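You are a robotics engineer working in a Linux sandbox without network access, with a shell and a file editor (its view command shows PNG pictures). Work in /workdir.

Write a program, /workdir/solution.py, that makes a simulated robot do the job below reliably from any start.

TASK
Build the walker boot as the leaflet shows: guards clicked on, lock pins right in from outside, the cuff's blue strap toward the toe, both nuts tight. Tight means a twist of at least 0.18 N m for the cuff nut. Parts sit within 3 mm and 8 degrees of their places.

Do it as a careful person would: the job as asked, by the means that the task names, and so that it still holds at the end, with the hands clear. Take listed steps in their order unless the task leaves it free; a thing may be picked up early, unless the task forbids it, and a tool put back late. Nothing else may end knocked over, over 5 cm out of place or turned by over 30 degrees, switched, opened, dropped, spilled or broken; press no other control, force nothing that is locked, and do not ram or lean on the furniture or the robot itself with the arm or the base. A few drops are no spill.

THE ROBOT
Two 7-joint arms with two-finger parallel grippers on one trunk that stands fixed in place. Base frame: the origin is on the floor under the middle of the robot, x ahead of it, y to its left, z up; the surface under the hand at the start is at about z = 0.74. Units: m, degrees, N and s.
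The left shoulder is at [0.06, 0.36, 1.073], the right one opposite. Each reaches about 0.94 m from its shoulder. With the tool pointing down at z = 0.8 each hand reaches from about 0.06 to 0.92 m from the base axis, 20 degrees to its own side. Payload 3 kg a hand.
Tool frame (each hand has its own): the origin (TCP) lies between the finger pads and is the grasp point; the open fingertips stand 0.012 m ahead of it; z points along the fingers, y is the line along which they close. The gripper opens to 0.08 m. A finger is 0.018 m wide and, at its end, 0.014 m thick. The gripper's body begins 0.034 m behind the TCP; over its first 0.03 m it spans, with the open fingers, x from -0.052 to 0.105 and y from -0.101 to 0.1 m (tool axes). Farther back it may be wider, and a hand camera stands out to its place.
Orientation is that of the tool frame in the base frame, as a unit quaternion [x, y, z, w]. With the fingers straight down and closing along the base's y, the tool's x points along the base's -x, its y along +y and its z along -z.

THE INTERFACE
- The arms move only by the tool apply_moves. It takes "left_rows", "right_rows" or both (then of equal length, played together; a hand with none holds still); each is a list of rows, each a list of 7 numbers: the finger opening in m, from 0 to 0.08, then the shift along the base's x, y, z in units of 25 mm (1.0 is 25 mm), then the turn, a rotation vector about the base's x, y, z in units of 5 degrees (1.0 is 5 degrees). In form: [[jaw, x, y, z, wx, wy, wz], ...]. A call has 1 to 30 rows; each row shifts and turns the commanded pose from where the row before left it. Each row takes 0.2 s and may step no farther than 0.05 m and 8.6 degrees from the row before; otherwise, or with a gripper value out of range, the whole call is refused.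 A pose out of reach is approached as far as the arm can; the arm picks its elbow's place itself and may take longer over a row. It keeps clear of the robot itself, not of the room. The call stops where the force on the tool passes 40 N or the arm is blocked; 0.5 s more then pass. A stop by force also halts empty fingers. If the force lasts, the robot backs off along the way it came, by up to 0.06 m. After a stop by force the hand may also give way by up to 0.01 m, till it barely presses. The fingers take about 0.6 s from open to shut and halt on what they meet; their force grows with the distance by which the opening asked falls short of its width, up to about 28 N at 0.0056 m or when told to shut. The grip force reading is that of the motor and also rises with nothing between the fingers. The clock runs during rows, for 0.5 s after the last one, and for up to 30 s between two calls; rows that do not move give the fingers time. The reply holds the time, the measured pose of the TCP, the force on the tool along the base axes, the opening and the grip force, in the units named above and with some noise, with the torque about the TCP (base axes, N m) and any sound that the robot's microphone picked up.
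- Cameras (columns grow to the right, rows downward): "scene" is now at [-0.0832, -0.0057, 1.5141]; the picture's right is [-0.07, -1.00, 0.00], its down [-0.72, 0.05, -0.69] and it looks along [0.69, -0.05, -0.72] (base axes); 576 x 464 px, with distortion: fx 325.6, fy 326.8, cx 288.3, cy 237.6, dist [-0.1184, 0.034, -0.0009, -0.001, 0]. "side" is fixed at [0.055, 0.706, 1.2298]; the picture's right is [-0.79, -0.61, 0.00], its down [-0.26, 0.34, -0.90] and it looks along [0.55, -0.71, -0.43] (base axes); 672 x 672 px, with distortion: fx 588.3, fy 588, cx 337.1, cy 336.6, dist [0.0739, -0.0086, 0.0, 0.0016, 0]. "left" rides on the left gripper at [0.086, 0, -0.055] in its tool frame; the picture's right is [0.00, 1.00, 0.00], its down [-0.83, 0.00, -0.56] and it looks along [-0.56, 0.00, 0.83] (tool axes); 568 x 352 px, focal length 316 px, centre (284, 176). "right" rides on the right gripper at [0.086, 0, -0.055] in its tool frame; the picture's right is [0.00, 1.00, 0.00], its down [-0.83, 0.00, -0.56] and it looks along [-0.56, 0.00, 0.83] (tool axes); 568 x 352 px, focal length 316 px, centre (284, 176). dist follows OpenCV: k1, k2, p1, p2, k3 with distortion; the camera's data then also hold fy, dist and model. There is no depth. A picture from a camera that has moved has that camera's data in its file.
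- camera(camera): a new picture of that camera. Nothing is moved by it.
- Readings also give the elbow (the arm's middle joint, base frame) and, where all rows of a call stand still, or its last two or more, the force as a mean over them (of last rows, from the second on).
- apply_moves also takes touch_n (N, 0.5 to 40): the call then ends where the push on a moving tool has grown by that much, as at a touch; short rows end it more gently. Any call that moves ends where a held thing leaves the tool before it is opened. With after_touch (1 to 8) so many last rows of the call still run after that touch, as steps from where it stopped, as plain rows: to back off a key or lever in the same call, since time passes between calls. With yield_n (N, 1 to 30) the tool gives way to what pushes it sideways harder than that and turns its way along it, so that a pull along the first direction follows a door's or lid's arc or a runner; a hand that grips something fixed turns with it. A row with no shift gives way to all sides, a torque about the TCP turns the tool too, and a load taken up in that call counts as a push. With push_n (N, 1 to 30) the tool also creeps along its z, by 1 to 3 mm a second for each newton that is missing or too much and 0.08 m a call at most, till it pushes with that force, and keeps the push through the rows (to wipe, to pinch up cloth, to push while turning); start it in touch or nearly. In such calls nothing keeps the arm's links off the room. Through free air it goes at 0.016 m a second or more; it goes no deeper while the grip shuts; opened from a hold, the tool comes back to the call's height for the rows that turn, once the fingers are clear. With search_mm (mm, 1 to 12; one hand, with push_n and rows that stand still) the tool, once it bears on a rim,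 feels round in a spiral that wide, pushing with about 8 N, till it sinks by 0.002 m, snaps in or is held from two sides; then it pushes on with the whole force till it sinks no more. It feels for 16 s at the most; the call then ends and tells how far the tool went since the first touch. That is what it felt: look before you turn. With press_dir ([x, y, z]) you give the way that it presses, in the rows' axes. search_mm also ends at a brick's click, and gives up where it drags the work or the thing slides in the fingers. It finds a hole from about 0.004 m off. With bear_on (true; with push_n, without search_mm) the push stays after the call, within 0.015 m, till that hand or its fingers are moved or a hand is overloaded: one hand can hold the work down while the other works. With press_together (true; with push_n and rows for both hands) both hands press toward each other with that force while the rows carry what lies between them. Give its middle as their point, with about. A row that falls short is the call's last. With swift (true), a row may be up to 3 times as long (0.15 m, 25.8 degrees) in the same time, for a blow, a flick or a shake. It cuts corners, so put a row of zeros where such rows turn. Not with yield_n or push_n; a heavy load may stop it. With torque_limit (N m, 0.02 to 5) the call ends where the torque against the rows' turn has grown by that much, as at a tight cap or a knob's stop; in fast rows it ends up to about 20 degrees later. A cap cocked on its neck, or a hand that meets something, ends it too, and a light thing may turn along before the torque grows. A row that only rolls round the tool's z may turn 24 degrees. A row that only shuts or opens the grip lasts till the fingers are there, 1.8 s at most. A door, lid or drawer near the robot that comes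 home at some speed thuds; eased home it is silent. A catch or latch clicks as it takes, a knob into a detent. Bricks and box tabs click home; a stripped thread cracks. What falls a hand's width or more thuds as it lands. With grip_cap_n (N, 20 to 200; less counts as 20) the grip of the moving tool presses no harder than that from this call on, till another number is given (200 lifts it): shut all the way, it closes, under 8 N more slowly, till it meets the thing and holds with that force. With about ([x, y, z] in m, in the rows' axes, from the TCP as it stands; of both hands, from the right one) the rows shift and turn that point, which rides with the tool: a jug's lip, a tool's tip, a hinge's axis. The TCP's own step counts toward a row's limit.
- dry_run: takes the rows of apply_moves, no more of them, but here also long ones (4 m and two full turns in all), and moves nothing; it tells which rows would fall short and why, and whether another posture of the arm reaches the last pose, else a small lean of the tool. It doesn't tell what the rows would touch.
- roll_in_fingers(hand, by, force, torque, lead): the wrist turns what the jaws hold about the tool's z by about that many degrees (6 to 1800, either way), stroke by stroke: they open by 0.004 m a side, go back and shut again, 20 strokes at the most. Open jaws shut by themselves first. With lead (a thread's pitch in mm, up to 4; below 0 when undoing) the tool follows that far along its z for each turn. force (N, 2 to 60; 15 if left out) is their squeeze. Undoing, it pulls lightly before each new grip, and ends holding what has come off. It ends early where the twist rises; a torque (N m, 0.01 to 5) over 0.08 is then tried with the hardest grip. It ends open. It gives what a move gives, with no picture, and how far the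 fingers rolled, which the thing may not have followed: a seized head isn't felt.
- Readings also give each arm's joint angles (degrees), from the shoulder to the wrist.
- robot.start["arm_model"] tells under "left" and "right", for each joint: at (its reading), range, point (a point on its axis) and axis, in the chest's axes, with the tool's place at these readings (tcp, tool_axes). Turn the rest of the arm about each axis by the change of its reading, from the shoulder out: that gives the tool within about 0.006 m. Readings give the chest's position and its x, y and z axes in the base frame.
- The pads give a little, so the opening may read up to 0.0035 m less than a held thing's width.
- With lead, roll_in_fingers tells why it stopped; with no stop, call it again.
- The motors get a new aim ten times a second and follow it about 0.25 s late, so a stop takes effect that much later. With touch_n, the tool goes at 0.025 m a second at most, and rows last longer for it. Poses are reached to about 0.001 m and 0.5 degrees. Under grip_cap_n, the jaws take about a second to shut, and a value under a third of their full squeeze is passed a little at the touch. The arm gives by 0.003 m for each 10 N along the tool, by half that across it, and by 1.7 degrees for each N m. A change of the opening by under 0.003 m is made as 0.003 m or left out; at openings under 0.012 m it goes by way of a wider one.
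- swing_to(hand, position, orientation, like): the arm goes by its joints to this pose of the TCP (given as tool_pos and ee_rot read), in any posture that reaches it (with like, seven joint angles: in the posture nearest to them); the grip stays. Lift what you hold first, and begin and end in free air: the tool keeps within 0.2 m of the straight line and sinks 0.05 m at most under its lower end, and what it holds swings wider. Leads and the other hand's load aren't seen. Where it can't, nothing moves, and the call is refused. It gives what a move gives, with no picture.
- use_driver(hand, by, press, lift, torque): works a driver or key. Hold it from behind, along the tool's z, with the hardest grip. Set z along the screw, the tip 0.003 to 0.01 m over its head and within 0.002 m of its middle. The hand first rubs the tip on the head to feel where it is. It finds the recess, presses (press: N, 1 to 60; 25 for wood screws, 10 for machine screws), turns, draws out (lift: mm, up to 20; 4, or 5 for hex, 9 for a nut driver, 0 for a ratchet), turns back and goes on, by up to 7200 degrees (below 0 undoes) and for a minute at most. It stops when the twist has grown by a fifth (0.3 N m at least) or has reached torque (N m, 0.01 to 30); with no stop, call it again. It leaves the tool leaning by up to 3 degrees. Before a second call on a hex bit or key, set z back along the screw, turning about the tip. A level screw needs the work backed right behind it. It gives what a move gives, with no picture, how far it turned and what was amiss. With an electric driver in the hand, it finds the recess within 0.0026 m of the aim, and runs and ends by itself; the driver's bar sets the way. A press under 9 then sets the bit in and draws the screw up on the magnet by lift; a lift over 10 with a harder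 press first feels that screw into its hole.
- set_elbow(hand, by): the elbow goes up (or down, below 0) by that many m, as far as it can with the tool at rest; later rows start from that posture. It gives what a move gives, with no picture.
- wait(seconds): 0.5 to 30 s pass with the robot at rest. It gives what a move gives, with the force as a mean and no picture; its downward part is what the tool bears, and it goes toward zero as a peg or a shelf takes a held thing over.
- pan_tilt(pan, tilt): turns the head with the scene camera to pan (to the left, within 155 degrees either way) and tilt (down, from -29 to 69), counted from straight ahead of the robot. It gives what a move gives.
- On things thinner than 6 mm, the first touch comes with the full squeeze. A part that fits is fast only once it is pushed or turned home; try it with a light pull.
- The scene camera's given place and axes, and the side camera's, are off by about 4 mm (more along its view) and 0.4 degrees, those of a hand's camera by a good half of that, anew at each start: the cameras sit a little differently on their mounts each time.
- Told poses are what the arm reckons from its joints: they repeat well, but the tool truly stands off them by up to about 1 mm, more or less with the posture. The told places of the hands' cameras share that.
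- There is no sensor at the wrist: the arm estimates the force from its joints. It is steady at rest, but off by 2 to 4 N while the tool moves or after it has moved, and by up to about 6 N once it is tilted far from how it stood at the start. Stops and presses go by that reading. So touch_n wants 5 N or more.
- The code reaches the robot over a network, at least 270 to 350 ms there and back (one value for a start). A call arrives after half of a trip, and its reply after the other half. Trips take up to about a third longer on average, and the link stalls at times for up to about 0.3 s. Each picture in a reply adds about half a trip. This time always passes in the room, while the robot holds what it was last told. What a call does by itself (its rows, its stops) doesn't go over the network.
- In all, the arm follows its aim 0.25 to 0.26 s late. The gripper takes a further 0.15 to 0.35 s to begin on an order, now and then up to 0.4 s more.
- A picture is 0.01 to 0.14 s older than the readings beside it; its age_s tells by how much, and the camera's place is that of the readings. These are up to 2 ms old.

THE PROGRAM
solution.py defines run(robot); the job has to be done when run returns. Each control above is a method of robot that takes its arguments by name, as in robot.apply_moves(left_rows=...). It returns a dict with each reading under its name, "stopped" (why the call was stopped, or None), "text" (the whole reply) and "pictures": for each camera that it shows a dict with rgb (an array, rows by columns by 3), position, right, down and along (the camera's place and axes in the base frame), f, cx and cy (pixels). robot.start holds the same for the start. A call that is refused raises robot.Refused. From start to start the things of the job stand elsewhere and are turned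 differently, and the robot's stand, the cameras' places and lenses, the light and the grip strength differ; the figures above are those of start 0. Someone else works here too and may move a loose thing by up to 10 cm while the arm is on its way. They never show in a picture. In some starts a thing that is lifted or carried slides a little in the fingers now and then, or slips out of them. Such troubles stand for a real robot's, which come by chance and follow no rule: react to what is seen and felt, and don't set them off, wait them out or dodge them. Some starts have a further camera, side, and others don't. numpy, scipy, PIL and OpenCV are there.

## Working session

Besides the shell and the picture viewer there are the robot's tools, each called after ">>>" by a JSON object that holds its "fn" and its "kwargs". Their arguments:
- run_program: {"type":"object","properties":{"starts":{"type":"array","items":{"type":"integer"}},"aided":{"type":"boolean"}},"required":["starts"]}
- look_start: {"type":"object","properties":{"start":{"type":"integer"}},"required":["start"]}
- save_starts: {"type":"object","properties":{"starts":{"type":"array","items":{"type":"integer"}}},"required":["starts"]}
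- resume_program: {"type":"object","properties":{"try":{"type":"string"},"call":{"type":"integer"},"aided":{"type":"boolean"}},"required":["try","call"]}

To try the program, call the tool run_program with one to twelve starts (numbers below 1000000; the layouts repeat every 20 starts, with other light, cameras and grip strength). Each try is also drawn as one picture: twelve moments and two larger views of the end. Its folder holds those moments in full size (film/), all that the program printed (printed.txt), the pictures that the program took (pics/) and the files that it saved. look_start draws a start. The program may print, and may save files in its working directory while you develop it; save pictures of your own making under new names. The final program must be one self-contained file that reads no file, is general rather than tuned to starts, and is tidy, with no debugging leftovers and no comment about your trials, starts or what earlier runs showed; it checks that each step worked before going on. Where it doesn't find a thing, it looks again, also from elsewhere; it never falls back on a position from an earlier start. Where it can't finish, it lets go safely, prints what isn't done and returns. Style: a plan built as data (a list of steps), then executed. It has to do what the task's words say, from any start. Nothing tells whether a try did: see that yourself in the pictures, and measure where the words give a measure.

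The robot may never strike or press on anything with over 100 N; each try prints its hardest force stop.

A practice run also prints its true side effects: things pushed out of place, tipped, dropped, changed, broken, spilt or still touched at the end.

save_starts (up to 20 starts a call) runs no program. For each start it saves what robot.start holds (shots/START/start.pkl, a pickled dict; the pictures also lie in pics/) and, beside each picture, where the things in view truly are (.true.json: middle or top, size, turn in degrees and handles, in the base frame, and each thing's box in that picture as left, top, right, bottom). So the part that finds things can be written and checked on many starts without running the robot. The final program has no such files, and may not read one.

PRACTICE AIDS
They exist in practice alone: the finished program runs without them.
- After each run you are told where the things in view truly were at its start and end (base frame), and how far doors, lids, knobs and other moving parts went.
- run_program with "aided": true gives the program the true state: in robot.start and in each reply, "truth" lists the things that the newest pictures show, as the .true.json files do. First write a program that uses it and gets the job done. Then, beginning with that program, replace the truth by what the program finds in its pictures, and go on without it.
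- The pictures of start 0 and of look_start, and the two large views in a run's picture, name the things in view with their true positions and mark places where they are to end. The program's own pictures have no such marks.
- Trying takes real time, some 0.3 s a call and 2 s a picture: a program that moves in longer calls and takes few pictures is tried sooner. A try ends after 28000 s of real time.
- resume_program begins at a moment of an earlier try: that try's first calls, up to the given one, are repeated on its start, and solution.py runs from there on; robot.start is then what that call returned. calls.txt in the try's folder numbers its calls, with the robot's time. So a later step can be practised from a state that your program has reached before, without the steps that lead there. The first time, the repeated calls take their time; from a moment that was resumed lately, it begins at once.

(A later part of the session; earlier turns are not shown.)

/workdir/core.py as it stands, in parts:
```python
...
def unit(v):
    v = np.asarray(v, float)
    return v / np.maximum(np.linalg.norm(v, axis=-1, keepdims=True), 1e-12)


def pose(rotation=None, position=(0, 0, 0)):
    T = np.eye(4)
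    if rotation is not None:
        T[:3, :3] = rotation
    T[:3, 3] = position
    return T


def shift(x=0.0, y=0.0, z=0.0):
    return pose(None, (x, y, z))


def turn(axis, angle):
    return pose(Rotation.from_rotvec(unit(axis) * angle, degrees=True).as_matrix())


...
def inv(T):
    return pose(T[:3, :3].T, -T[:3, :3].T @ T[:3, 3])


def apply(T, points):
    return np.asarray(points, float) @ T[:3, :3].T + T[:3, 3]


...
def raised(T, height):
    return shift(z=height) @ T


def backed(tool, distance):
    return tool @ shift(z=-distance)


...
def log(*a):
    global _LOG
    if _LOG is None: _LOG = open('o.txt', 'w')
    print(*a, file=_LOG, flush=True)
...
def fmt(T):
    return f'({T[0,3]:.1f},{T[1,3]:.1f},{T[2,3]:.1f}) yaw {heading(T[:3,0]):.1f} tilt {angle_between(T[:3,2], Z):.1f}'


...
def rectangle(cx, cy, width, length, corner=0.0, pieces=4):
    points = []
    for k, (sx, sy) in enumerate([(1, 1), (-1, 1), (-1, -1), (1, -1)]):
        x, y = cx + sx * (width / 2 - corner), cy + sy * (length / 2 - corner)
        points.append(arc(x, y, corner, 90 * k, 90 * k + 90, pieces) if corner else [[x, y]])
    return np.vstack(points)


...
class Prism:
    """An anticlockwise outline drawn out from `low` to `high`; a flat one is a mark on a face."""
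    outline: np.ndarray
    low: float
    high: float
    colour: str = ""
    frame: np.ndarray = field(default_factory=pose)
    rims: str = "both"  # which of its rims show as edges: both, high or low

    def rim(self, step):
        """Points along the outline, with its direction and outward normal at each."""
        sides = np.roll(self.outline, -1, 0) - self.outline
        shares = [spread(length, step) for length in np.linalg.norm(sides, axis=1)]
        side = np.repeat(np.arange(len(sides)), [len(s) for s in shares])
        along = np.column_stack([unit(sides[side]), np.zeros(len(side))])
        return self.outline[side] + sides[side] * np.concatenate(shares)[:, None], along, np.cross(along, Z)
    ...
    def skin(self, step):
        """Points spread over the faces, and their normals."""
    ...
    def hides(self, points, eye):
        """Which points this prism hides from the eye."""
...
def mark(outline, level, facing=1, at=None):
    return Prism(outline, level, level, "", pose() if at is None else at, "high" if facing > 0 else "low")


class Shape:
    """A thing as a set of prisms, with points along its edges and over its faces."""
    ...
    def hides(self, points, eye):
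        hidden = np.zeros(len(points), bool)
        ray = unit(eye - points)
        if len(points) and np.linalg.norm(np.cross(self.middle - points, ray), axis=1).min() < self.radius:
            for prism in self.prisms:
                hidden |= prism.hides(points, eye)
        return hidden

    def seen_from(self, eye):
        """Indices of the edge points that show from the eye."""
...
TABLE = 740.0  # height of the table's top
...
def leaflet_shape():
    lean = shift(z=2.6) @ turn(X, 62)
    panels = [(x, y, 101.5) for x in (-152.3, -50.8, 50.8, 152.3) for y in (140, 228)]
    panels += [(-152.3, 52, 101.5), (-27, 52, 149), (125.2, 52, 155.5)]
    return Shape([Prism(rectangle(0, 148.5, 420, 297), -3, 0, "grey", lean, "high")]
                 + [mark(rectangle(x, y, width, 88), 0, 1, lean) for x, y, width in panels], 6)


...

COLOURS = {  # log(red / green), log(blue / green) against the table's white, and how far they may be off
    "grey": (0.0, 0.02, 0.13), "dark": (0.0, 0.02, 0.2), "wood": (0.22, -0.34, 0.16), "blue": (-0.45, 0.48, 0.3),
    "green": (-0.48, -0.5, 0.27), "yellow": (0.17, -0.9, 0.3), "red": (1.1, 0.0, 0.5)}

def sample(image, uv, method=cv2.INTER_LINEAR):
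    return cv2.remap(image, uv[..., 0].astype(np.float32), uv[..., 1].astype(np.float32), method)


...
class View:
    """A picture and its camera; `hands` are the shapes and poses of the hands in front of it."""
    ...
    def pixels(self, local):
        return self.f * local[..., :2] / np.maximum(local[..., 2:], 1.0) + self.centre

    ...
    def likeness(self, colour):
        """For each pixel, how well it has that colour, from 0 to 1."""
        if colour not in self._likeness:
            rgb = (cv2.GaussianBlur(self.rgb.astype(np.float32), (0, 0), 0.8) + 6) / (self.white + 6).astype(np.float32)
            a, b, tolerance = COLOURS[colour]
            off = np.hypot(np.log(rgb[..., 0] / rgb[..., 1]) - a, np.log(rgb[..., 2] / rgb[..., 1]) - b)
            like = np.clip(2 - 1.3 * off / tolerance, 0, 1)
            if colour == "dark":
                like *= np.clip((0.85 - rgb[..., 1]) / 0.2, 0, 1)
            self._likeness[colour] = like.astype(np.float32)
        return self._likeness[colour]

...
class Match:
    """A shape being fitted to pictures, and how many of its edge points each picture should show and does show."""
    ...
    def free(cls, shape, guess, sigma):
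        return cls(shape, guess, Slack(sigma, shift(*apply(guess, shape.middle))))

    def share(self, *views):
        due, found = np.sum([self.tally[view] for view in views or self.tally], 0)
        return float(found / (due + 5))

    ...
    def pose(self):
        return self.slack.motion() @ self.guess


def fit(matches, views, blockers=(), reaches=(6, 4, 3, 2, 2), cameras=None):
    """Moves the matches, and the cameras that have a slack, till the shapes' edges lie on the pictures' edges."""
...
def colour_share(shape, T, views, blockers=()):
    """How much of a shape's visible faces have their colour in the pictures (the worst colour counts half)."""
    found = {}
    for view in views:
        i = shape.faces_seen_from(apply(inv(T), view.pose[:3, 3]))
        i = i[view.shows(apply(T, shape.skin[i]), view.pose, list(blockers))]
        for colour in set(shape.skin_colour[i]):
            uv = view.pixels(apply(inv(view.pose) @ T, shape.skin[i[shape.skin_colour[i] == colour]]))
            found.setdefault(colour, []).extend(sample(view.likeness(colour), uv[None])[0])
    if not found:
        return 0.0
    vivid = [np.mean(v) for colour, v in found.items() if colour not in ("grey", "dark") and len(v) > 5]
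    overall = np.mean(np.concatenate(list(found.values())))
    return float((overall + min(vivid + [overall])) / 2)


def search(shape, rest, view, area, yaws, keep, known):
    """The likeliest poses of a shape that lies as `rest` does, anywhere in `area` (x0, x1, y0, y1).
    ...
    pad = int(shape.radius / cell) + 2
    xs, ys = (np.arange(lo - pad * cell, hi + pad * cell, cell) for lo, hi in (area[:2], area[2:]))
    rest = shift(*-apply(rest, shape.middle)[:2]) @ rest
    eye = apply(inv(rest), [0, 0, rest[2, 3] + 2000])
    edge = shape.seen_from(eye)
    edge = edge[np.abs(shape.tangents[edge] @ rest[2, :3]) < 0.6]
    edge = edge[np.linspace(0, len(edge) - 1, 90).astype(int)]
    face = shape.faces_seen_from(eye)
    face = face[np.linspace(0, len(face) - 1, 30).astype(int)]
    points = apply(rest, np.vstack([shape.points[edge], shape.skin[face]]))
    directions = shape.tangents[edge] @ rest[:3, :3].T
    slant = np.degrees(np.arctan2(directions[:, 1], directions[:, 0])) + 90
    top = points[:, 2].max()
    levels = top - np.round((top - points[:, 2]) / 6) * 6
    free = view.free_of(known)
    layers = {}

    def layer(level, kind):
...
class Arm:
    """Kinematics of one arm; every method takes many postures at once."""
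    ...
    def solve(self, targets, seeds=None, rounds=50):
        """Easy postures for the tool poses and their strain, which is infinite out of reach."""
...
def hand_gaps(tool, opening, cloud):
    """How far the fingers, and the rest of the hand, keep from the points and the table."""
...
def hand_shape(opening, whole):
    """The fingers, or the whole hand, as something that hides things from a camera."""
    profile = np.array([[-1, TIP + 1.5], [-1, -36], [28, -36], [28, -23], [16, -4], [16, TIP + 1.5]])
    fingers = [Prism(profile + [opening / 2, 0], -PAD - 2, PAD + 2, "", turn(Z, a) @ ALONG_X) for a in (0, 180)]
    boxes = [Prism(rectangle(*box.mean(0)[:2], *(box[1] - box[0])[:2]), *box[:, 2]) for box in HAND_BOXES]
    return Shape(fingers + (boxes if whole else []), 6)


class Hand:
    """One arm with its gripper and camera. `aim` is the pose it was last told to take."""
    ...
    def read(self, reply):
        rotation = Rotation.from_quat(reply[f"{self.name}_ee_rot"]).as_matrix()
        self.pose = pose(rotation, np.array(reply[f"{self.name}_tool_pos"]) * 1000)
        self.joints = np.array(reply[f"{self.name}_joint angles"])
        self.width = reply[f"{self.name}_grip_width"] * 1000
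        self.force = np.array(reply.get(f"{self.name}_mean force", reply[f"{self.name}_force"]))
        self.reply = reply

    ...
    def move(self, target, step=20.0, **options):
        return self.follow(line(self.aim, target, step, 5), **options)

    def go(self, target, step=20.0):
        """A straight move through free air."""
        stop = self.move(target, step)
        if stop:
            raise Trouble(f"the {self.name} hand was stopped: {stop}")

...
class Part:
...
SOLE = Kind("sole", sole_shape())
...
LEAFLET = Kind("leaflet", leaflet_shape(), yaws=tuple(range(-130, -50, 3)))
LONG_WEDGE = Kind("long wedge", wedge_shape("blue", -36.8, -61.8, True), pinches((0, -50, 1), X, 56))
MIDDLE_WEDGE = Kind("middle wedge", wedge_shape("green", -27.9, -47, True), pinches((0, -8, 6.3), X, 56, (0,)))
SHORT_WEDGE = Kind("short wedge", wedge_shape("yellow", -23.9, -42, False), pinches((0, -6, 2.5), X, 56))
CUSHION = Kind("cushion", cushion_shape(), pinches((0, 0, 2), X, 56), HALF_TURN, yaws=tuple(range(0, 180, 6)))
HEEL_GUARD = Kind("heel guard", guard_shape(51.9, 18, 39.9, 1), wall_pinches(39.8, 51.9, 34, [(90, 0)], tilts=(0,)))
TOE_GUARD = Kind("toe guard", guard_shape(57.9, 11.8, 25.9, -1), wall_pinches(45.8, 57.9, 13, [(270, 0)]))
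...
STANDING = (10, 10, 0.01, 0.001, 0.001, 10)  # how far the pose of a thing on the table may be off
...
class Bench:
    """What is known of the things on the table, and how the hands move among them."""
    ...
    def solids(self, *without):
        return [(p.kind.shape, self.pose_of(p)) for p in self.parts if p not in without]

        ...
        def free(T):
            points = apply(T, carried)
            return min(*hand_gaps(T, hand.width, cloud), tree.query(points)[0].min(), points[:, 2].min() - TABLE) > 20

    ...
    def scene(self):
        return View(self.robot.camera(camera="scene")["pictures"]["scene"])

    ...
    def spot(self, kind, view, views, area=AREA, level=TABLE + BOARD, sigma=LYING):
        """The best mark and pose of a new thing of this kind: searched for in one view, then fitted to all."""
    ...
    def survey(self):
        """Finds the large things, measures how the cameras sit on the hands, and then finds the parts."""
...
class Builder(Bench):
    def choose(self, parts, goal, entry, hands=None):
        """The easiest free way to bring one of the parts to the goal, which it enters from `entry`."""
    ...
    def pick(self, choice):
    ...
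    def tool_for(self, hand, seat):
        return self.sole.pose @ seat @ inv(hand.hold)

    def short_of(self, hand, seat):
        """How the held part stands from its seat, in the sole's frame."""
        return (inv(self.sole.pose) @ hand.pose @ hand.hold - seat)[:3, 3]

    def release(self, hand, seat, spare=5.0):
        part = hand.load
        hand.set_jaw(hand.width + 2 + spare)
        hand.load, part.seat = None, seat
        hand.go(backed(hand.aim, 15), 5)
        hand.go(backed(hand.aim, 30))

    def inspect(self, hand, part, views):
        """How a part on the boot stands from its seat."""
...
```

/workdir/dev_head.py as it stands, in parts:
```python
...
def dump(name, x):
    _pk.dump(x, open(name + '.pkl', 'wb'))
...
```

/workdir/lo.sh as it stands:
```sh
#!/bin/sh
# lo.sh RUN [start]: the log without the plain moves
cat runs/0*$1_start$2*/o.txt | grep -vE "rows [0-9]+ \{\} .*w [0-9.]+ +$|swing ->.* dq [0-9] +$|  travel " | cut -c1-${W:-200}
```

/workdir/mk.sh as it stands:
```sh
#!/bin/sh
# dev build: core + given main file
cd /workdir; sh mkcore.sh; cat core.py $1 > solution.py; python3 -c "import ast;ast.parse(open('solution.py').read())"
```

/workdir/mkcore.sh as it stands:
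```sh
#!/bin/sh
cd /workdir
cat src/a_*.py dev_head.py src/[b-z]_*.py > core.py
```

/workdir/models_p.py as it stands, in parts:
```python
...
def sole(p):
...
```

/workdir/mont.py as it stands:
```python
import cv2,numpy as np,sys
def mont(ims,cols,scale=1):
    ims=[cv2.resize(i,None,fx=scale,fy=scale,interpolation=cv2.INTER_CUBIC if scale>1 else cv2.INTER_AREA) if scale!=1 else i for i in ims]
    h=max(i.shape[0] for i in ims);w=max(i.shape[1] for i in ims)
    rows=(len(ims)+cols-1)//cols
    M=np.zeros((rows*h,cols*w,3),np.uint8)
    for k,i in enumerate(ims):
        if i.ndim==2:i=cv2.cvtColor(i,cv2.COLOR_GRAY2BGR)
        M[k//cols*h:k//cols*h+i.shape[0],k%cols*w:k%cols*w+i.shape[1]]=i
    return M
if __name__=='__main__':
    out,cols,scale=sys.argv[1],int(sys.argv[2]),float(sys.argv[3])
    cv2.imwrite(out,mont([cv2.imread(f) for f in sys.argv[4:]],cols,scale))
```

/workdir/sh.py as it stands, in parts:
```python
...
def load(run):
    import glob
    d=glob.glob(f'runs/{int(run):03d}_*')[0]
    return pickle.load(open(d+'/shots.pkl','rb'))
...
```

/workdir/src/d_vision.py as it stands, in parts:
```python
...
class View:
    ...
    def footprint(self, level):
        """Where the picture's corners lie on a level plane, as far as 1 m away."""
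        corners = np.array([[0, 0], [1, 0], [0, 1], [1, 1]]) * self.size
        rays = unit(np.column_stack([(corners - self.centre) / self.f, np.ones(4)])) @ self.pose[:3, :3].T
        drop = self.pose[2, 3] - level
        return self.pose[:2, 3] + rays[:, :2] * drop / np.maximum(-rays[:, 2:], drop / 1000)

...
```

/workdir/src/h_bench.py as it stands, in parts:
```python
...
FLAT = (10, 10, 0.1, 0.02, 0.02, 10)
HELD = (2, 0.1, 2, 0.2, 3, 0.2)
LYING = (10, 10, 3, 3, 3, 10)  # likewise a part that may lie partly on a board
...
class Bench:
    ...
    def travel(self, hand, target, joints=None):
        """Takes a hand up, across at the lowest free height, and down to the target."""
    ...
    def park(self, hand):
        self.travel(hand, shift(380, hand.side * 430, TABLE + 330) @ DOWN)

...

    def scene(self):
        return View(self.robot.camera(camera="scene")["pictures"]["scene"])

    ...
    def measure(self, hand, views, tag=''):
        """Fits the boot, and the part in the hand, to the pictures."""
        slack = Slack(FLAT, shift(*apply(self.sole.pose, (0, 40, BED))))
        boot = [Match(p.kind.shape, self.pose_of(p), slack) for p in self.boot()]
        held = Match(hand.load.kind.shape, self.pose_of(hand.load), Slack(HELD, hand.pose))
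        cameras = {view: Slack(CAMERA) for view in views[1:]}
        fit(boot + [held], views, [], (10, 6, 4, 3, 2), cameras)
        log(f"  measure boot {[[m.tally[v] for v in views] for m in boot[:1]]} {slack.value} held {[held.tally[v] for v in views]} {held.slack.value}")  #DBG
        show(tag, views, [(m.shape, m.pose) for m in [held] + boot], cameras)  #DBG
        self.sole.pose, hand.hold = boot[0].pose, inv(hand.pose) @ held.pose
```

View /workdir/v/a.png

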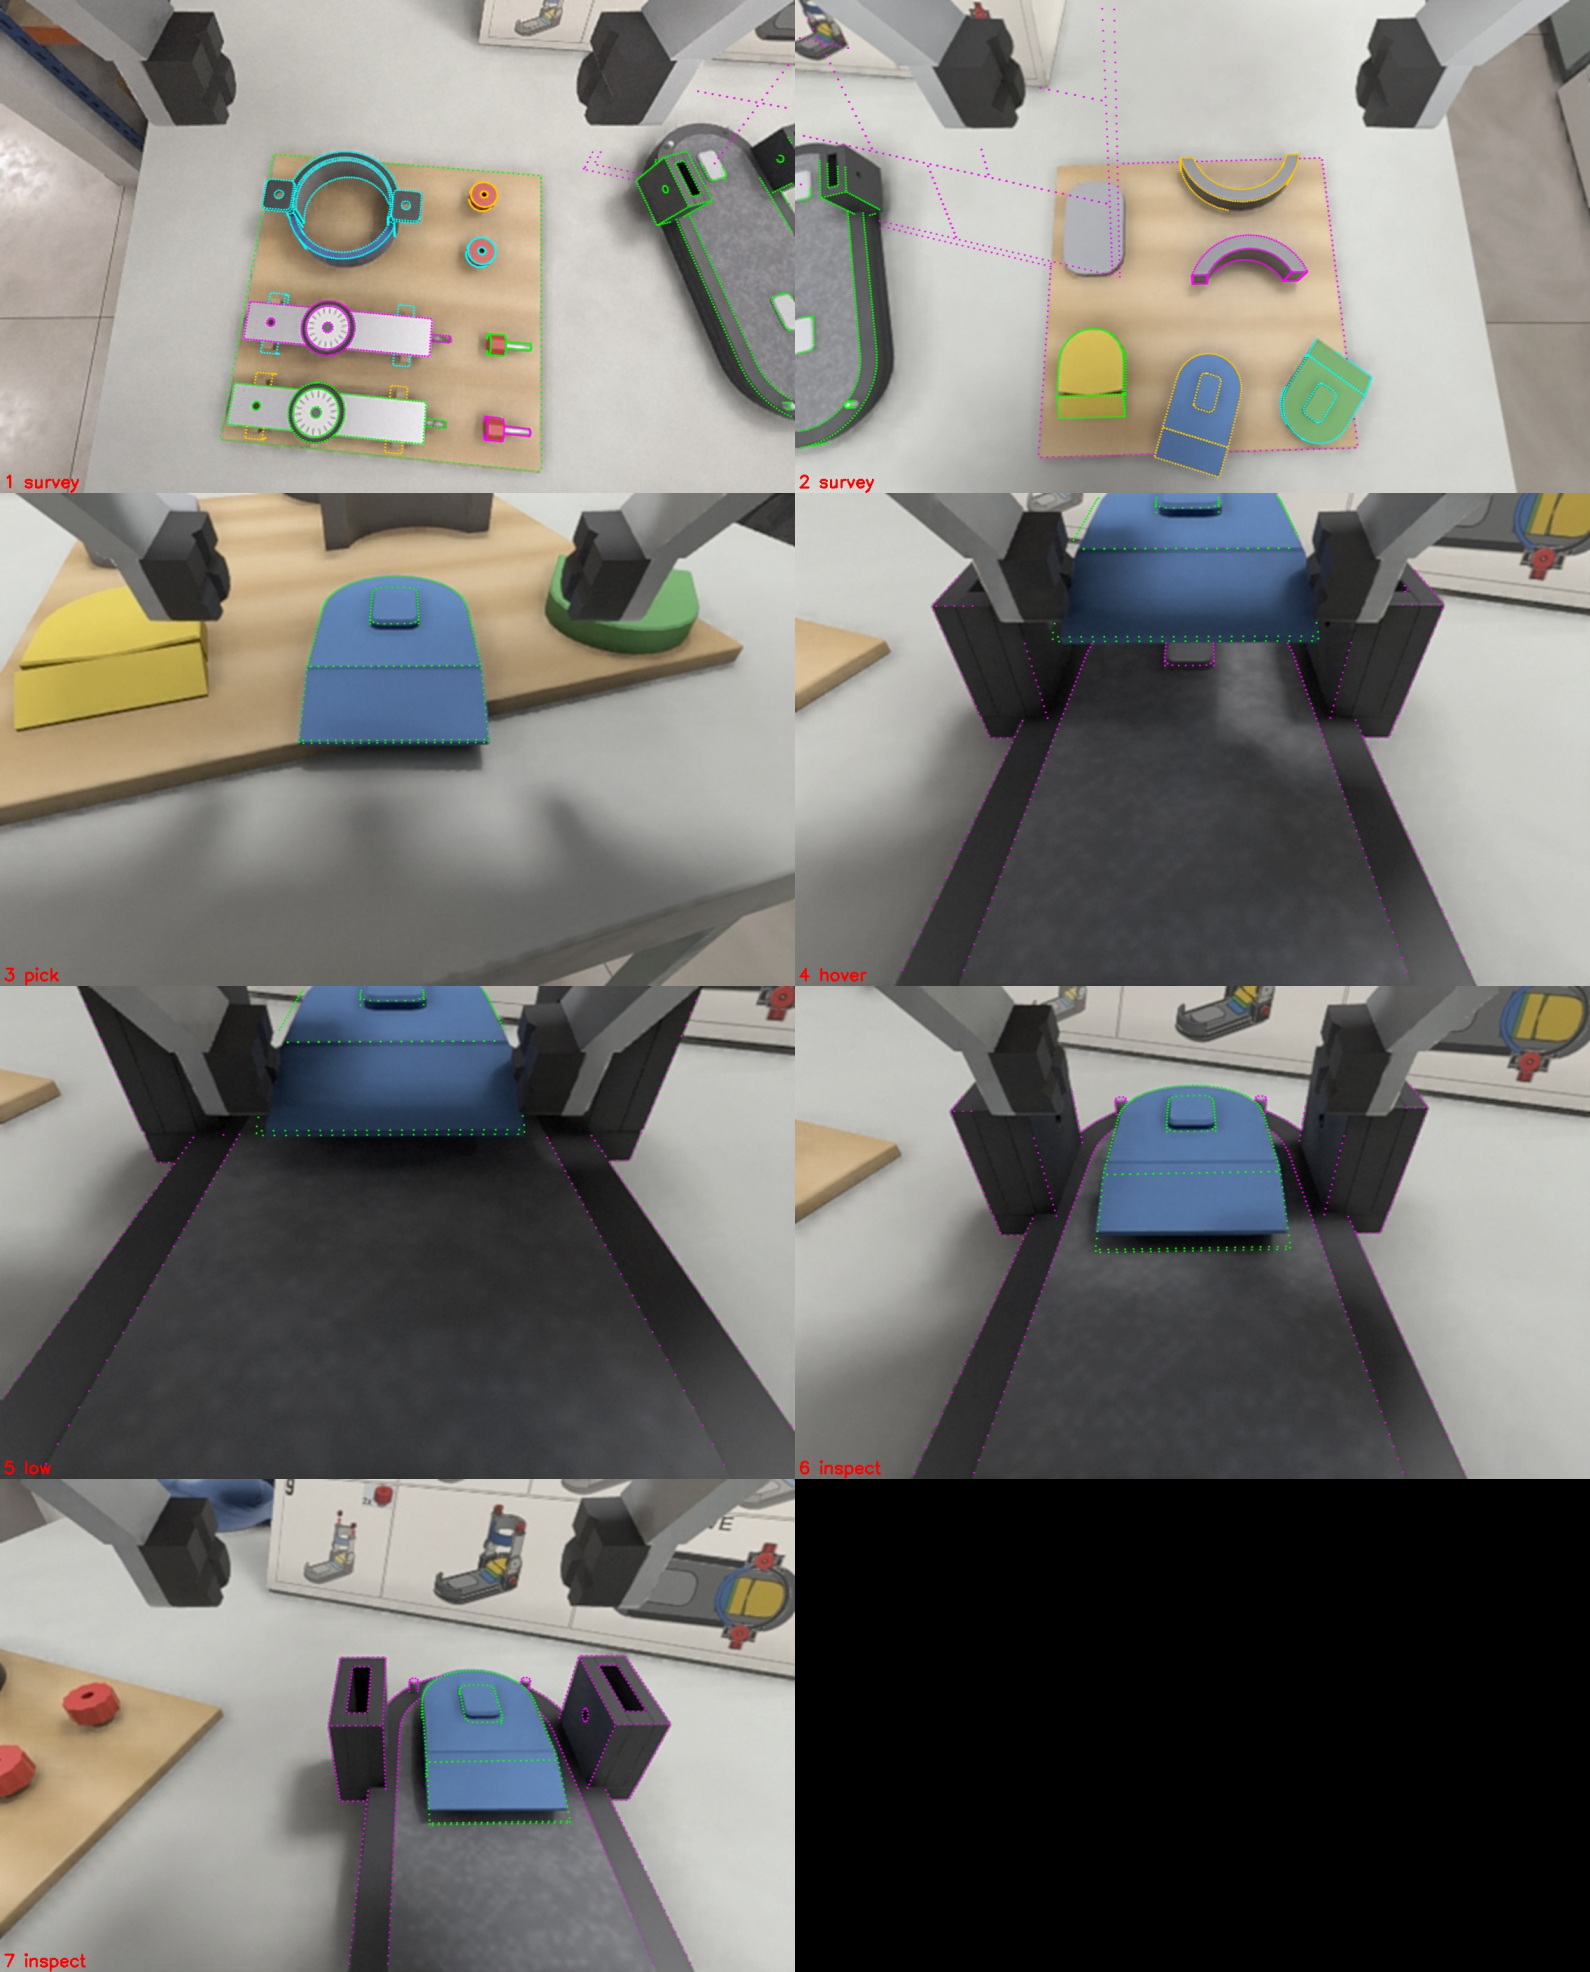

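```bash
cd /workdir && cat > t4.py <<'E'
from core import *
import pickle,json,glob
# paper tint in scene pictures
for s in range(20):
    d=pickle.load(open(f'shots/{s}/start.pkl','rb')); v=View(d['pictures']['scene'])
    t=[t for c in ('scene','side','left','right') for t in json.load(open(f'shots/{s}/pics/000_{c}.true.json'))['things'] if 'leaf' in t['name']]
    if not t: continue
    t=t[0]; P=shift(*np.array(t['centre'][:2])*1000,740)@turn(Z,t['yaw'])@shift(y=-96.5,z=2.6)@turn(X,62)
    u,w=np.meshgrid(np.arange(-190,190,6.),np.arange(15,120,6.))
    px=sample(v.rgb,v.pixels(apply(inv(v.pose)@P,np.stack([u,w,0*u],-1)))).reshape(-1,3).astype(float)
    px=np.median(px[px[:,1]>np.percentile(px[:,1],50)],0); r=(px+6)/(v.white+6)
    print(s,v.white.round(),np.log(r[[0,2]]/r[1]).round(3),r[1].round(2),t['centre'][:2],t['yaw'])
E
python3 t4.py; ls runs/010_start0/pics | head -8; cat runs/010_start0/pics/$(ls runs/010_start0/pics | grep scene.json | tail -1)
```

```text
5 [187. 177. 173.] [ 0.03 -0.04] 0.98 [0.885, -0.085] -77.0
11 [189. 191. 195.] [ 0.03 -0.04] 0.97 [0.759, -0.132] -96.0
14 [196. 190. 190.] [ 0.02 -0.03] 1.02 [0.764, -0.07] -83.0
18 [183. 190. 190.] [ 0.04 -0.03] 0.96 [0.852, -0.068] -73.0
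000_left.json
000_left.png
000_right.json
000_right.png
000_scene.json
000_scene.png
000_side.json
000_side.png
{"position": [-0.0832, -0.0057, 1.5141], "right": [-0.0716, -0.9974, 0.0], "down": [-0.7232, 0.0519, -0.6887], "along": [0.6869, -0.0493, -0.725], "f": 325.6, "cx": 288.3, "cy": 237.6, "fy": 326.8, "dist": [-0.1184, 0.034, -0.0009, -0.001, 0], "model": "radial", "age_s": 0.074}
```

```bash
cd /workdir && python3 - <<'E'
p='/workdir/src/c_models.py'
s=open(p).read()
s=s.replace('''    return Shape([Prism(rectangle(0, 148.5, 420, 297), -3, 0, "grey", lean, "high")]
                 + [mark(rectangle(x, y, width, 88), 0, 1, lean) for x, y, width in panels], 6)''','''    drawings = [(-150, 222, 60, 24), (-24, 45, 36, 36), (100, 50, 60, 34), (52, 205, 50, 24), (150, 205, 50, 24)]
    return Shape([Prism(rectangle(0, 148.5, 420, 297), -3, 0, "paper", lean, "high")]
                 + [mark(rectangle(x, y, width, 88), 0, 1, lean) for x, y, width in panels]
                 + [Prism(rectangle(*box), 0, 0.6, "ink", lean, "none") for box in drawings], 6)''')
s=s.replace("both, high or low","both, high, low or none")
open(p,'w').write(s)
p='/workdir/src/d_vision.py'
s=open(p).read()
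a=s.index('COLOURS = {'); b=s.index('def sample')
s=s[:a]+'''COLOURS = {  # against the table's white: log(red / green), log(blue / green), their tolerance, and the range of green
    "grey": (0.0, 0.02, 0.15, 0, 9), "dark": (0.0, 0.02, 0.22, 0, 0.75), "wood": (0.22, -0.34, 0.16, 0, 9),
    "blue": (-0.45, 0.48, 0.3, 0, 9), "green": (-0.48, -0.5, 0.27, 0, 9), "yellow": (0.17, -0.9, 0.3, 0, 9),
    "red": (1.1, 0.0, 0.5, 0, 9), "paper": (0.03, -0.04, 0.1, 0.75, 9), "ink": (0.0, 0.0, 0.5, 0, 0.75)}


'''+s[b:]
s=s.replace('a, b, tolerance = COLOURS[colour]','a, b, tolerance, low, high = COLOURS[colour]')
s=s.replace('''            like = np.clip(2 - 1.3 * off / tolerance, 0, 1)
            if colour == "dark":
                like *= np.clip((0.85 - rgb[..., 1]) / 0.2, 0, 1)
''','''            bright = np.clip(0.5 + 5 * np.minimum(rgb[..., 1] - (low or -1), high - rgb[..., 1]), 0, 1)
            like = np.clip(2 - 1.3 * off / tolerance, 0, 1) * bright
''')
s=s.replace('''    face = face[np.linspace(0, len(face) - 1, 30).astype(int)]
''','''    groups = [face[shape.skin_colour[face] == colour] for colour in sorted(set(shape.skin_colour[face]))]
    face = np.concatenate([group[np.linspace(0, len(group) - 1, 36 // len(groups)).astype(int)] for group in groups])
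''')
s=s.replace('if colour not in ("grey", "dark") and len(v) > 5]','if colour not in ("grey", "dark") and len(v) > 5]')
open(p,'w').write(s)
E
cat > t3.py <<'E'
import sys
from core import *
import core,pickle,time,json,glob
core.log=lambda *a:None
class R: pass
pics=[(s,pickle.load(open(f'runs/009_start{s}/survey.pkl','rb'))['pics'][0][2]) for s in (3,7,10,14,13)]
for d in ['runs/010_start0','runs/009_start4','runs/009_start9','runs/009_start17']:
    f=sorted(glob.glob(d+'/pics/*scene.png'))[-1]; p=json.load(open(f[:-3]+'json')); p['rgb']=cv2.imread(f)[...,::-1].copy(); pics.append((d[-7:],p))
for s,p in pics:
    r=R(); r.start=pickle.load(open('shots/0/start.pkl','rb')); b=Bench(r); scene=View(p)
    b.parts.append(Part(SOLE,b.spot(SOLE,scene,[scene],level=TABLE,sigma=STANDING)[1])); sh=LEAFLET.shape
    o=[]
    for sc,T in search(sh,shift(z=740),scene,(550,1150,-400,400),LEAFLET.yaws,3,b.solids()):
        m=Match.free(sh,T,STANDING); fit([m],[scene],[],(4,3,2,2)); o.append((sc,m.share(),colour_share(sh,m.pose,[scene]),m.pose))
    print(s,[tuple(round(float(v),2) for v in x[:3]) for x in o[:3]],fmt(o[0][3]))
E
sh mkcore.sh; python3 t3.py
```

```text
3 [(0.64, 0.59, 0.73), (0.58, 0.42, 0.55), (0.56, 0.34, 0.57)] (833.5,-89.2,740.0) yaw -88.5 tilt 0.0
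7 [(0.62, 0.56, 0.72), (0.56, 0.37, 0.59), (0.52, 0.38, 0.55)] (757.2,-148.5,740.0) yaw -95.4 tilt 0.0
10 [(0.63, 0.56, 0.75), (0.57, 0.4, 0.6), (0.55, 0.41, 0.6)] (817.6,-84.5,740.0) yaw -91.1 tilt 0.0
14 [(0.69, 0.67, 0.73), (0.66, 0.64, 0.73), (0.62, 0.41, 0.57)] (662.3,-74.7,740.0) yaw -85.0 tilt 0.0
13 [(0.61, 0.63, 0.71), (0.53, 0.41, 0.58), (0.5, 0.4, 0.59)] (820.9,-62.3,740.0) yaw -93.2 tilt 0.0
_start0 [(0.64, 0.58, 0.74), (0.59, 0.35, 0.59), (0.56, 0.34, 0.59)] (860.7,-36.6,740.0) yaw -97.1 tilt 0.0
_start4 [(0.63, 0.64, 0.72), (0.57, 0.37, 0.6), (0.54, 0.39, 0.58)] (769.2,-193.8,740.0) yaw -91.0 tilt 0.0
_start9 [(0.65, 0.65, 0.71), (0.6, 0.39, 0.59), (0.53, 0.39, 0.55)] (791.8,-123.6,740.0) yaw -101.2 tilt 0.0
start17 [(0.63, 0.63, 0.7), (0.54, 0.37, 0.58), (0.51, 0.3, 0.53)] (806.7,-204.9,740.0) yaw -91.2 tilt 0.0
```

```bash
cd /workdir && head -5 runs/010_start0/calls.txt | cut -c1-200; tail -2 runs/010_start0/calls.txt | cut -c1-200
cat >> dev_head.py <<'E'
class Spy:
    """counts calls and their real time"""
    def __init__(s, robot): s._r = robot; s.start = robot.start; s.n = 0; s.t = 0; s.Refused = robot.Refused; s.truth = None; s.time = 0
    def __getattr__(s, name):
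        f = getattr(s._r, name)
        def g(**k):
            t = _tm.time()
            try: r = f(**k)
            finally: s.t += _tm.time() - t; s.n += 1
            if r.get('truth'): s.truth = r['truth']
            s.time = r.get('time_s', s.time)
            return r
        return g
def _kinds(): return {v.name: v for v in globals().values() if isinstance(v, Kind)}
class _P(_pk.Pickler):
    def persistent_id(s, o):
        if isinstance(o, Kind): return o.name
        if isinstance(o, Spy): return '@robot'
        if isinstance(o, View): return '@none'
def checkpoint(b, name):
    log(f'## checkpoint {name} call {b.robot.n} sim {b.robot.time:.0f} real {_tm.time() - _T0:.0f} in calls {b.robot.t:.0f}')
    st = dict(b.__dict__); st['hands'] = [h.__dict__ | {'arm': h.arm.__dict__, 'reply': None} for h in b.hands]; st.pop('left'); st.pop('right')
    def plain(o): return o
    import io, copyreg
    f = open(f'state_{name}.pkl', 'wb'); p = _P(f)
    p.dispatch_table = {Part: lambda o: (dict, ((('@part', id(o)), *o.__dict__.items()),))}
    p.dump((st, b.robot.n)); f.close()
def restore(robot, path):
    class U(_pk.Unpickler):
        def persistent_load(s, n): return robot if n == '@robot' else None if n == '@none' else _kinds()[n]
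    st, robot.n = U(open(path, 'rb')).load(); seen = {}
    def fix(o):
        if isinstance(o, dict) and '@part' in o:
            if o['@part'] not in seen: seen[o['@part']] = Part(**{k: fix(v) for k, v in o.items() if k != '@part'})
            return seen[o['@part']]
        if isinstance(o, dict): return {k: fix(v) for k, v in o.items()}
        if isinstance(o, list): return [fix(v) for v in o]
        return o
    st = fix(st); b = Builder.__new__(Builder); hands = []
    for d in st.pop('hands'):
        h = Hand.__new__(Hand); h.__dict__ = d; a = Arm.__new__(Arm); a.__dict__ = d['arm']; h.arm = a; hands.append(h)
    b.__dict__ = st; b.left, b.right = b.hands = tuple(hands)
    return b


E
python3 - <<'E'
p='/workdir/src/h_bench.py'
s=open(p).read()
s=s.replace('''    def scene(self):''','''    def watch(self, hand, tools):
        """Brings the other hand's camera to where it best sees what `hand` holds in the first of these poses."""
        other, shape = self.other(hand), hand.load.kind.shape
        body, T = hand_shape(round(hand.width), True), tools[0] @ hand.hold
        point = apply(T, shape.middle)
        point[2] = (point[2] + apply(tools[-1] @ hand.hold, shape.points)[:, 2].min()) / 2
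        cloud = np.vstack([self.cloud()] + [apply(tool, body.skin[::3]) for tool in tools])
        sights = [other.sight(point, distance, other.side * yaw, lean)
                  for distance in (240, 300, 370) for yaw in (0, -25, -50, -75, -100) for lean in (0, -15, -30)]
        best = 0.0, None, None
        for sight, joints, strain in zip(sights, *other.arm.solve(sights)):
            if strain < 2 and other.side * (sight[1, 3] - tools[0][1, 3]) > 0 and min(hand_gaps(sight, other.width, cloud)) > 35:
                eye = (sight @ other.told_mount)[:3, 3]
                seen = apply(T, shape.points[shape.seen_from(apply(inv(T), eye))])
                for blocker, U in self.solids(hand.load) + [(body, tools[0])]:
                    seen = seen[~blocker.hides(apply(inv(U), seen), apply(inv(U), eye))]
                baseline = np.linalg.norm(np.cross(unit(eye - point), unit((tools[0] @ hand.told_mount)[:3, 3] - point)))
                worth = len(seen) * baseline / np.linalg.norm(eye - point) / (1 + strain)
                best = max(best, (worth, sight, joints), key=lambda b: b[0])
        if best[1] is not None:
            self.travel(other, *best[1:])
        return best[1] is not None

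    def look(self, hand):
        view, other = hand.look(), self.other(hand)
        view.hands.append((hand_shape(round(other.width), True), other.pose))
        return view

    def scene(self):''')
s=s.replace('HELD = (2, 0.1, 2, 0.2, 3, 0.2)','HELD = (0.5, 0.1, 0.5, 0.2, 1, 0.2)')
s=s.replace('fit(boot + [held], views, [], (10, 6, 4, 3, 2), cameras)','fit(boot + [held], views, [], (4, 3, 2, 2), cameras)')
s=s.replace('{held.slack.value}")','{held.slack.value} cam {[c.value for c in cameras.values()]}")')
open(p,'w').write(s)
E
cat > m3.py <<'E'
def run(robot):
    robot = Spy(robot)
    b = Builder(robot)
    b.survey()
    for k, (kind, seat, press) in enumerate(((LONG_WEDGE, shift(0, 94, 28), 0), (CUSHION, shift(0, -49, 28), 0), (MIDDLE_WEDGE, shift(0, 94, 39), 0), (SHORT_WEDGE, shift(0, 94, 50), 0),
                       (HEEL_GUARD, shift(0, 90, 28), 25), (TOE_GUARD, shift(0, -82, 28), 25))):
        checkpoint(b, k)
        log('==', kind.name)
        c = b.choose([p for p in b.parts if p.kind is kind], b.sole.pose @ seat, 30 * Z)
        hand = c.hand; seat = seat @ c.twin; other = b.other(hand)
        b.pick(c)
        b.travel(hand, raised(b.tool_for(hand, seat), 35), c.place_joints)
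        w = b.watch(hand, [hand.aim, b.tool_for(hand, seat)])
        b.measure(hand, [b.look(hand)] + [b.look(other)] * w, 'hover')
        offs = [(0, 0)]
        if k < 2 or press: offs = [(1, 0), (-1, 0), (0, 1), (0, -1), (0, 0)]
        for o in offs:
            hand.go(raised(b.tool_for(hand, seat @ shift(*o)), 10), 10)
            hand.move(raised(b.tool_for(hand, seat @ shift(*o)), -3), 1.5, touch_n=6)
            log('  short', o, b.short_of(hand, seat))
            if o != (0, 0): hand.go(raised(hand.aim, 10))
        if press:
            for k in range(7):
                hand.move(raised(hand.aim, -1.5)); log('  short', b.short_of(hand, seat), hand.force)
                if abs(hand.force[2]) > 25: break
            hand.move(raised(hand.pose, 0.5))
        b.release(hand, seat, 2)
        hand.jaw = 80; hand.go(backed(hand.aim, 40))
        b.inspect(hand, c.part, [b.look(hand)] + [b.look(other)] * w)
    b.park(hand); b.park(other)
    checkpoint(b, 6)
E
sh mk.sh m3.py
```

```text
1 2.9 s apply_moves
2 4.3 s swing_to
3 7.7 s apply_moves
4 9.1 s swing_to
5 9.4 s camera
84 160.7 s apply_moves
85 161.0 s camera
```

>>> {"fn": "run_program", "kwargs": {"starts": [0]}}

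```text
start 0: the program crashed; ended at 86 s after 43 calls; force stops 0; side effects: none; picture: runs/011_start0/film.png
truly, at the start (base frame, m): boot sole middle [0.627, -0.055, 0.773], turned -75.0 degrees; long heel wedge middle [0.518, -0.408, 0.755], turned -106.0 degrees; middle heel wedge middle [0.529, -0.51, 0.755], turned 53.0 degrees; short heel wedge middle [0.548, -0.313, 0.753], turned -88.0 degrees; forefoot cushion middle [0.68, -0.307, 0.753], turned -88.0 degrees; calf cuff middle [0.675, 0.314, 0.77], turned -96.0 degrees; boot upright middle [0.498, 0.316, 0.764], turned -33.0 degrees; lock pin middle [0.484, 0.176, 0.757], turned -96.0 degrees; boot upright middle [0.566, 0.309, 0.764], turned -33.0 degrees; lock pin middle [0.552, 0.17, 0.757], turned -96.0 degrees; toe guard middle [0.722, -0.446, 0.761], turned -88.0 degrees; heel guard middle [0.645, -0.448, 0.768], turned -88.0 degrees; cuff nut middle [0.636, 0.191, 0.757], turned 174.0 degrees; cuff nut middle [0.69, 0.185, 0.757], turned 174.0 degrees; boot left board middle [0.598, 0.27, 0.75], turned -96.0 degrees; boot right board middle [0.618, -0.401, 0.744], turned -88.0 degrees
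truly, at the end (base frame, m): boot sole middle [0.627, -0.055, 0.773], turned -75.0 degrees; long heel wedge middle [0.518, -0.408, 0.755], turned -106.0 degrees; middle heel wedge middle [0.529, -0.51, 0.755], turned 53.0 degrees; short heel wedge middle [0.548, -0.313, 0.753], turned -88.0 degrees; forefoot cushion middle [0.68, -0.307, 0.753], turned -88.0 degrees; calf cuff middle [0.675, 0.314, 0.77], turned -96.0 degrees; boot upright middle [0.498, 0.316, 0.764], turned -33.0 degrees; lock pin middle [0.484, 0.176, 0.757], turned -96.0 degrees; boot upright middle [0.566, 0.309, 0.764], turned -33.0 degrees; lock pin middle [0.552, 0.17, 0.757], turned -96.0 degrees; toe guard middle [0.722, -0.446, 0.761], turned -88.0 degrees; heel guard middle [0.645, -0.448, 0.768], turned -88.0 degrees; cuff nut middle [0.636, 0.191, 0.757], turned 174.0 degrees; cuff nut middle [0.69, 0.185, 0.757], turned 174.0 degrees; boot right board middle [0.618, -0.401, 0.744], turned -88.0 degrees; boot left board middle [0.598, 0.27, 0.75], turned -96.0 degrees
Traceback (most recent call last):
  File "solution.py", line 1282, in run
    hand = c.hand; seat = seat @ c.twin; other = b.other(hand)
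           ^^^^^^
AttributeError: 'NoneType' object has no attribute 'hand'
```

```bash
cd /workdir && sh lo.sh 11 | grep -v "search" | cut -c1-150 | tail -22; cat > t5.py <<'E'
from core import *
import core,pickle,sys
core.log=print
class R: pass
b=restore(R(),sys.argv[1]); hand=b.right; kind=LONG_WEDGE; part=[p for p in b.parts if p.kind is kind][0]; goal=b.sole.pose@shift(0,94,28); cloud=b.cloud(part)
for g in kind.grips:
    pick=part.pose@g.pose; place=goal@g.pose
    print(hand.arm.solve([pick,place])[1], np.array(hand_gaps(pick,68,cloud)), np.array(hand_gaps(place,58,cloud)), np.array(hand_gaps(pick,0,apply(part.pose,kind.shape.cloud))))
E
python3 t5.py runs/011_start0/state_0.pkl
```

```text
   left swing -> [ 564.2  404.7 1046.4] q [  2.   2. -13. 118.  18.  75. -20.] dq 12  
mount left [2.27 2.   1.87 0.09 0.   0.49] [0.9, 0.8, 0.73, 0.83]
mount right [-1.49  0.21 -1.02 -0.21  0.22  0.05] [0.84, 0.89, 0.87, 0.88, 0.88, 0.8, 0.88]
sole (626.7,-54.3,739.9) yaw -75.0 tilt 0.0 [627.6 -54.1 776.5]
leaflet (627.5,244.9,740.0) yaw -113.8 tilt 0.0 [691.9 216.5 873.4]
long wedge (533.1,-412.1,747.9) yaw -106.0 tilt 0.3 [ 518.9 -408.   754.6]
middle wedge (524.4,-505.4,748.9) yaw 53.1 tilt 1.7 [ 530.3 -510.   755.4]
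short wedge (553.9,-312.5,748.2) yaw -88.0 tilt 1.0 [ 549.  -312.6  753.4]
cushion (681.2,-306.8,748.6) yaw 92.5 tilt 0.9 [ 681.2 -306.7  753.6]
heel guard (611.4,-448.8,748.6) yaw -88.2 tilt 1.2 [ 645.9 -447.5  769.2]
toe guard (758.5,-443.7,749.6) yaw -87.6 tilt 1.9 [ 723.3 -445.4  761.6]
upright (508.1,404.7,763.9) yaw -23.4 tilt 90.3 [499.1 316.1 763.5]
upright (576.0,397.9,764.3) yaw -169.7 tilt 90.7 [567.2 309.4 763.2]
lock pin (553.8,173.7,756.0) yaw -93.4 tilt 0.9 [553.6 169.7 756. ]
   [dbg 0 survey]
   [dbg 1 survey]
   [dbg 2 survey]
## checkpoint 0 call 43 sim 86 real 73 in calls 64
== long wedge
[0.29 0.39] [ 1.18 36.16] [-0.11  0.  ] [-5.47 35.97]
[0.36 0.45] [ 1.18 36.16] [-0.11  0.  ] [-5.47 35.97]
[0.83 0.42] [ 1.18 42.03] [0.72 0.  ] [-2.94 41.48]
[0.23 0.52] [ 1.34 20.72] [-7.6  0. ] [-4.1  30.06]
[0.15 0.45] [ 1.34 31.46] [-7.6  0. ] [-4.1  30.06]
[0.97 0.47] [ 1.18 42.03] [0.72 0.  ] [-2.94 41.48]
[ inf 0.58] [ 1.34 23.13] [0.66 0.  ] [-1.11 23.13]
[0.21 0.74] [1.79 9.23] [-9.53  0.  ] [-4.01 21.47]
[0.13 0.67] [ 1.79 25.23] [-9.53  0.  ] [-4.01 23.03]
[inf 0.6] [ 1.34 38.14] [0.66 0.  ] [-1.11 43.71]
```

```bash
cd /workdir && sed -i 's/as far as 1 m away/as far as 2 m away/; s/drop \/ 1000)/drop \/ 2000)/' src/d_vision.py && sh mk.sh m3.py
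```

```text
(no output)
```

>>> {"fn": "run_program", "kwargs": {"starts": [0]}}

```text
start 0: the program crashed; ended at 197 s after 107 calls; force stops 0; side effects: wb pad is still touched; picture: runs/012_start0/film.png
truly, at the start (base frame, m): boot sole middle [0.627, -0.055, 0.773], turned -75.0 degrees; long heel wedge middle [0.518, -0.408, 0.755], turned -106.0 degrees; middle heel wedge middle [0.529, -0.51, 0.755], turned 53.0 degrees; short heel wedge middle [0.548, -0.313, 0.753], turned -88.0 degrees; forefoot cushion middle [0.68, -0.307, 0.753], turned -88.0 degrees; calf cuff middle [0.675, 0.314, 0.77], turned -96.0 degrees; boot upright middle [0.498, 0.316, 0.764], turned -33.0 degrees; lock pin middle [0.484, 0.176, 0.757], turned -96.0 degrees; boot upright middle [0.566, 0.309, 0.764], turned -33.0 degrees; lock pin middle [0.552, 0.17, 0.757], turned -96.0 degrees; toe guard middle [0.722, -0.446, 0.761], turned -88.0 degrees; heel guard middle [0.645, -0.448, 0.768], turned -88.0 degrees; cuff nut middle [0.636, 0.191, 0.757], turned 174.0 degrees; cuff nut middle [0.69, 0.185, 0.757], turned 174.0 degrees; boot left board middle [0.598, 0.27, 0.75], turned -96.0 degrees; boot right board middle [0.618, -0.401, 0.744], turned -88.0 degrees
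truly, at the end (base frame, m): boot sole middle [0.628, -0.055, 0.773], turned -75.0 degrees; long heel wedge middle [0.704, -0.035, 0.775], turned -75.0 degrees; middle heel wedge middle [0.529, -0.51, 0.755], turned 53.0 degrees; short heel wedge middle [0.548, -0.313, 0.753], turned -88.0 degrees; forefoot cushion middle [0.68, -0.308, 0.754], turned -88.0 degrees; calf cuff middle [0.675, 0.314, 0.77], turned -96.0 degrees; boot upright middle [0.498, 0.316, 0.764], turned -33.0 degrees; lock pin middle [0.484, 0.176, 0.757], turned -96.0 degrees; boot upright middle [0.566, 0.309, 0.764], turned -33.0 degrees; lock pin middle [0.552, 0.17, 0.757], turned -96.0 degrees; toe guard middle [0.722, -0.446, 0.761], turned -88.0 degrees; heel guard middle [0.645, -0.448, 0.768], turned -88.0 degrees; cuff nut middle [0.636, 0.191, 0.757], turned 174.0 degrees; cuff nut middle [0.69, 0.185, 0.757], turned 174.0 degrees; boot right board middle [0.618, -0.401, 0.744], turned -88.0 degrees; boot left board middle [0.598, 0.27, 0.75], turned -96.0 degrees
Traceback (most recent call last):
  File "solution.py", line 1283, in run
    b.pick(c)
    ~~~~~~^^^
  File "solution.py", line 1235, in pick
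    raise Trouble(f"the {part.kind.name} was not gripped")
<run_path>.Trouble: the cushion was not gripped
```

```bash
cd /workdir && W=230 sh lo.sh 12 | sed -n '/## checkpoint 0/,$p' | sed 's/stopped in row \([0-9]*\).*as was asked.*/TOUCH \1/'; tail -2 runs/012_start0/o.txt; python3 mont.py v/a.png 2 0.6 runs/012_start0/dbg/00[4-8].jpg
```

```text
## checkpoint 0 call 61 sim 118 real 95 in calls 85
== long wedge
  choose long wedge: right grip 0 twin [0. 0. 0.] cost 1.58 of 8 q [ -4.  22.  -0. 148.   6.  10.   6.] [27. 47.  1. 93. -1. 40. 13.]
  confirm long wedge [0.85] (532.7,-412.6,747.9) yaw -106.1 tilt 0.4 moved [0.5 0.8]
  confirm long wedge [0.86, 0.81] (532.9,-412.6,747.9) yaw -106.1 tilt 0.2 moved [0.3 0.2]
   [dbg 3 pick]
   right rows 5 {'touch_n': 8} -> [ 484.9 -398.4  761.7] off [-0.   0.3  0.6] F [ 0.7 -3.1 -0.5] w 68.0  
  measure boot [[(225, 206), (686, 560)]] [-0.27  0.15 -0.09 -0.   -0.01  0.02] held [(106, 57), (238, 165)] [ 0.66 -0.03 -0.41  0.12  2.06  0.03] cam [array([-0.59,  0.14,  0.29,  0.03, -0.1 , -0.05])]
   [dbg 4 hover]
   [dbg 5 hover]
   right rows 9 {'touch_n': 6} -> [669.5 -43.6 784.7] off [-0.3  0.6  6.9] F [-0.8 -1.2 -1.1] w 55.1 TOUCH 7
  short (1, 0) [ 0.41 -0.09  3.97]
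   right rows 9 {'touch_n': 6} -> [669.2 -43.  784.1] off [-0.1 -0.8  6.3] F [ 0.2 -1.8 -0.4] w 55.1 TOUCH 6
  short (-1, 0) [-0.24 -0.22  3.37]
   right rows 9 {'touch_n': 6} -> [670.3 -42.9 784.3] off [-0.2  0.   6.5] F [ 1.5 -1.3  0.3] w 55.1 TOUCH 7
  short (0, 1) [-0.06  0.86  3.57]
   right rows 9 {'touch_n': 6} -> [669.9 -42.6 781.7] off [1.3 0.9 3.9] F [ 1.6 -1.   3.5] w 55.1  
  short (0, -1) [-0.44  0.58  1.07]
   right rows 9 {'touch_n': 6} -> [669.8 -43.4 781.6] off [ 0.3 -0.2  3.8] F [ 2.7 -0.5 -1.4] w 55.1 TOUCH 9
  short (0, 0) [0.3  0.25 0.87]
  inspect long wedge off [ 0.44  0.06  0.52 -0.34 -0.24 -0.15] share 0.79 sole 0.87 [ 1.07 -0.08 -0.   -0.01 -0.   -0.01]
   [dbg 6 inspect]
   [dbg 7 inspect]
## checkpoint 1 call 98 sim 181 real 169 in calls 158
== cushion
  choose cushion: right grip 1 twin [  0.   0. 180.] cost 0.76 of 20 q [  5.  41.   0. 108.  -2.  31.   4.] [ 28.  35.   2. 116.  -2.  29.  16.]
  confirm cushion [0.92] (680.3,-307.2,748.4) yaw 91.9 tilt 0.3 moved [0.6 1.2]
  confirm cushion [0.91, 0.9] (680.4,-307.1,748.6) yaw 91.6 tilt 0.4 moved [0.2 0.3]
   [dbg 8 pick]
   right rows 5 {'touch_n': 8} -> [ 680.  -307.1  762.4] off [-0.3  0.  -0.2] F [ 1.6 -3.5 -2. ] w 68.0  
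   right rows 5 {'touch_n': 8} -> [ 680.  -307.1  762.4] off [-0.3  0.  -0.2] F [ 1.6 -3.5 -2. ] w 68.0  
   right rows 4 {} -> [ 680.1 -307.1  762.7] off [-0.2  0.   0.1] F [ 1.48 -3.49 -2.03] w 48.1  
```

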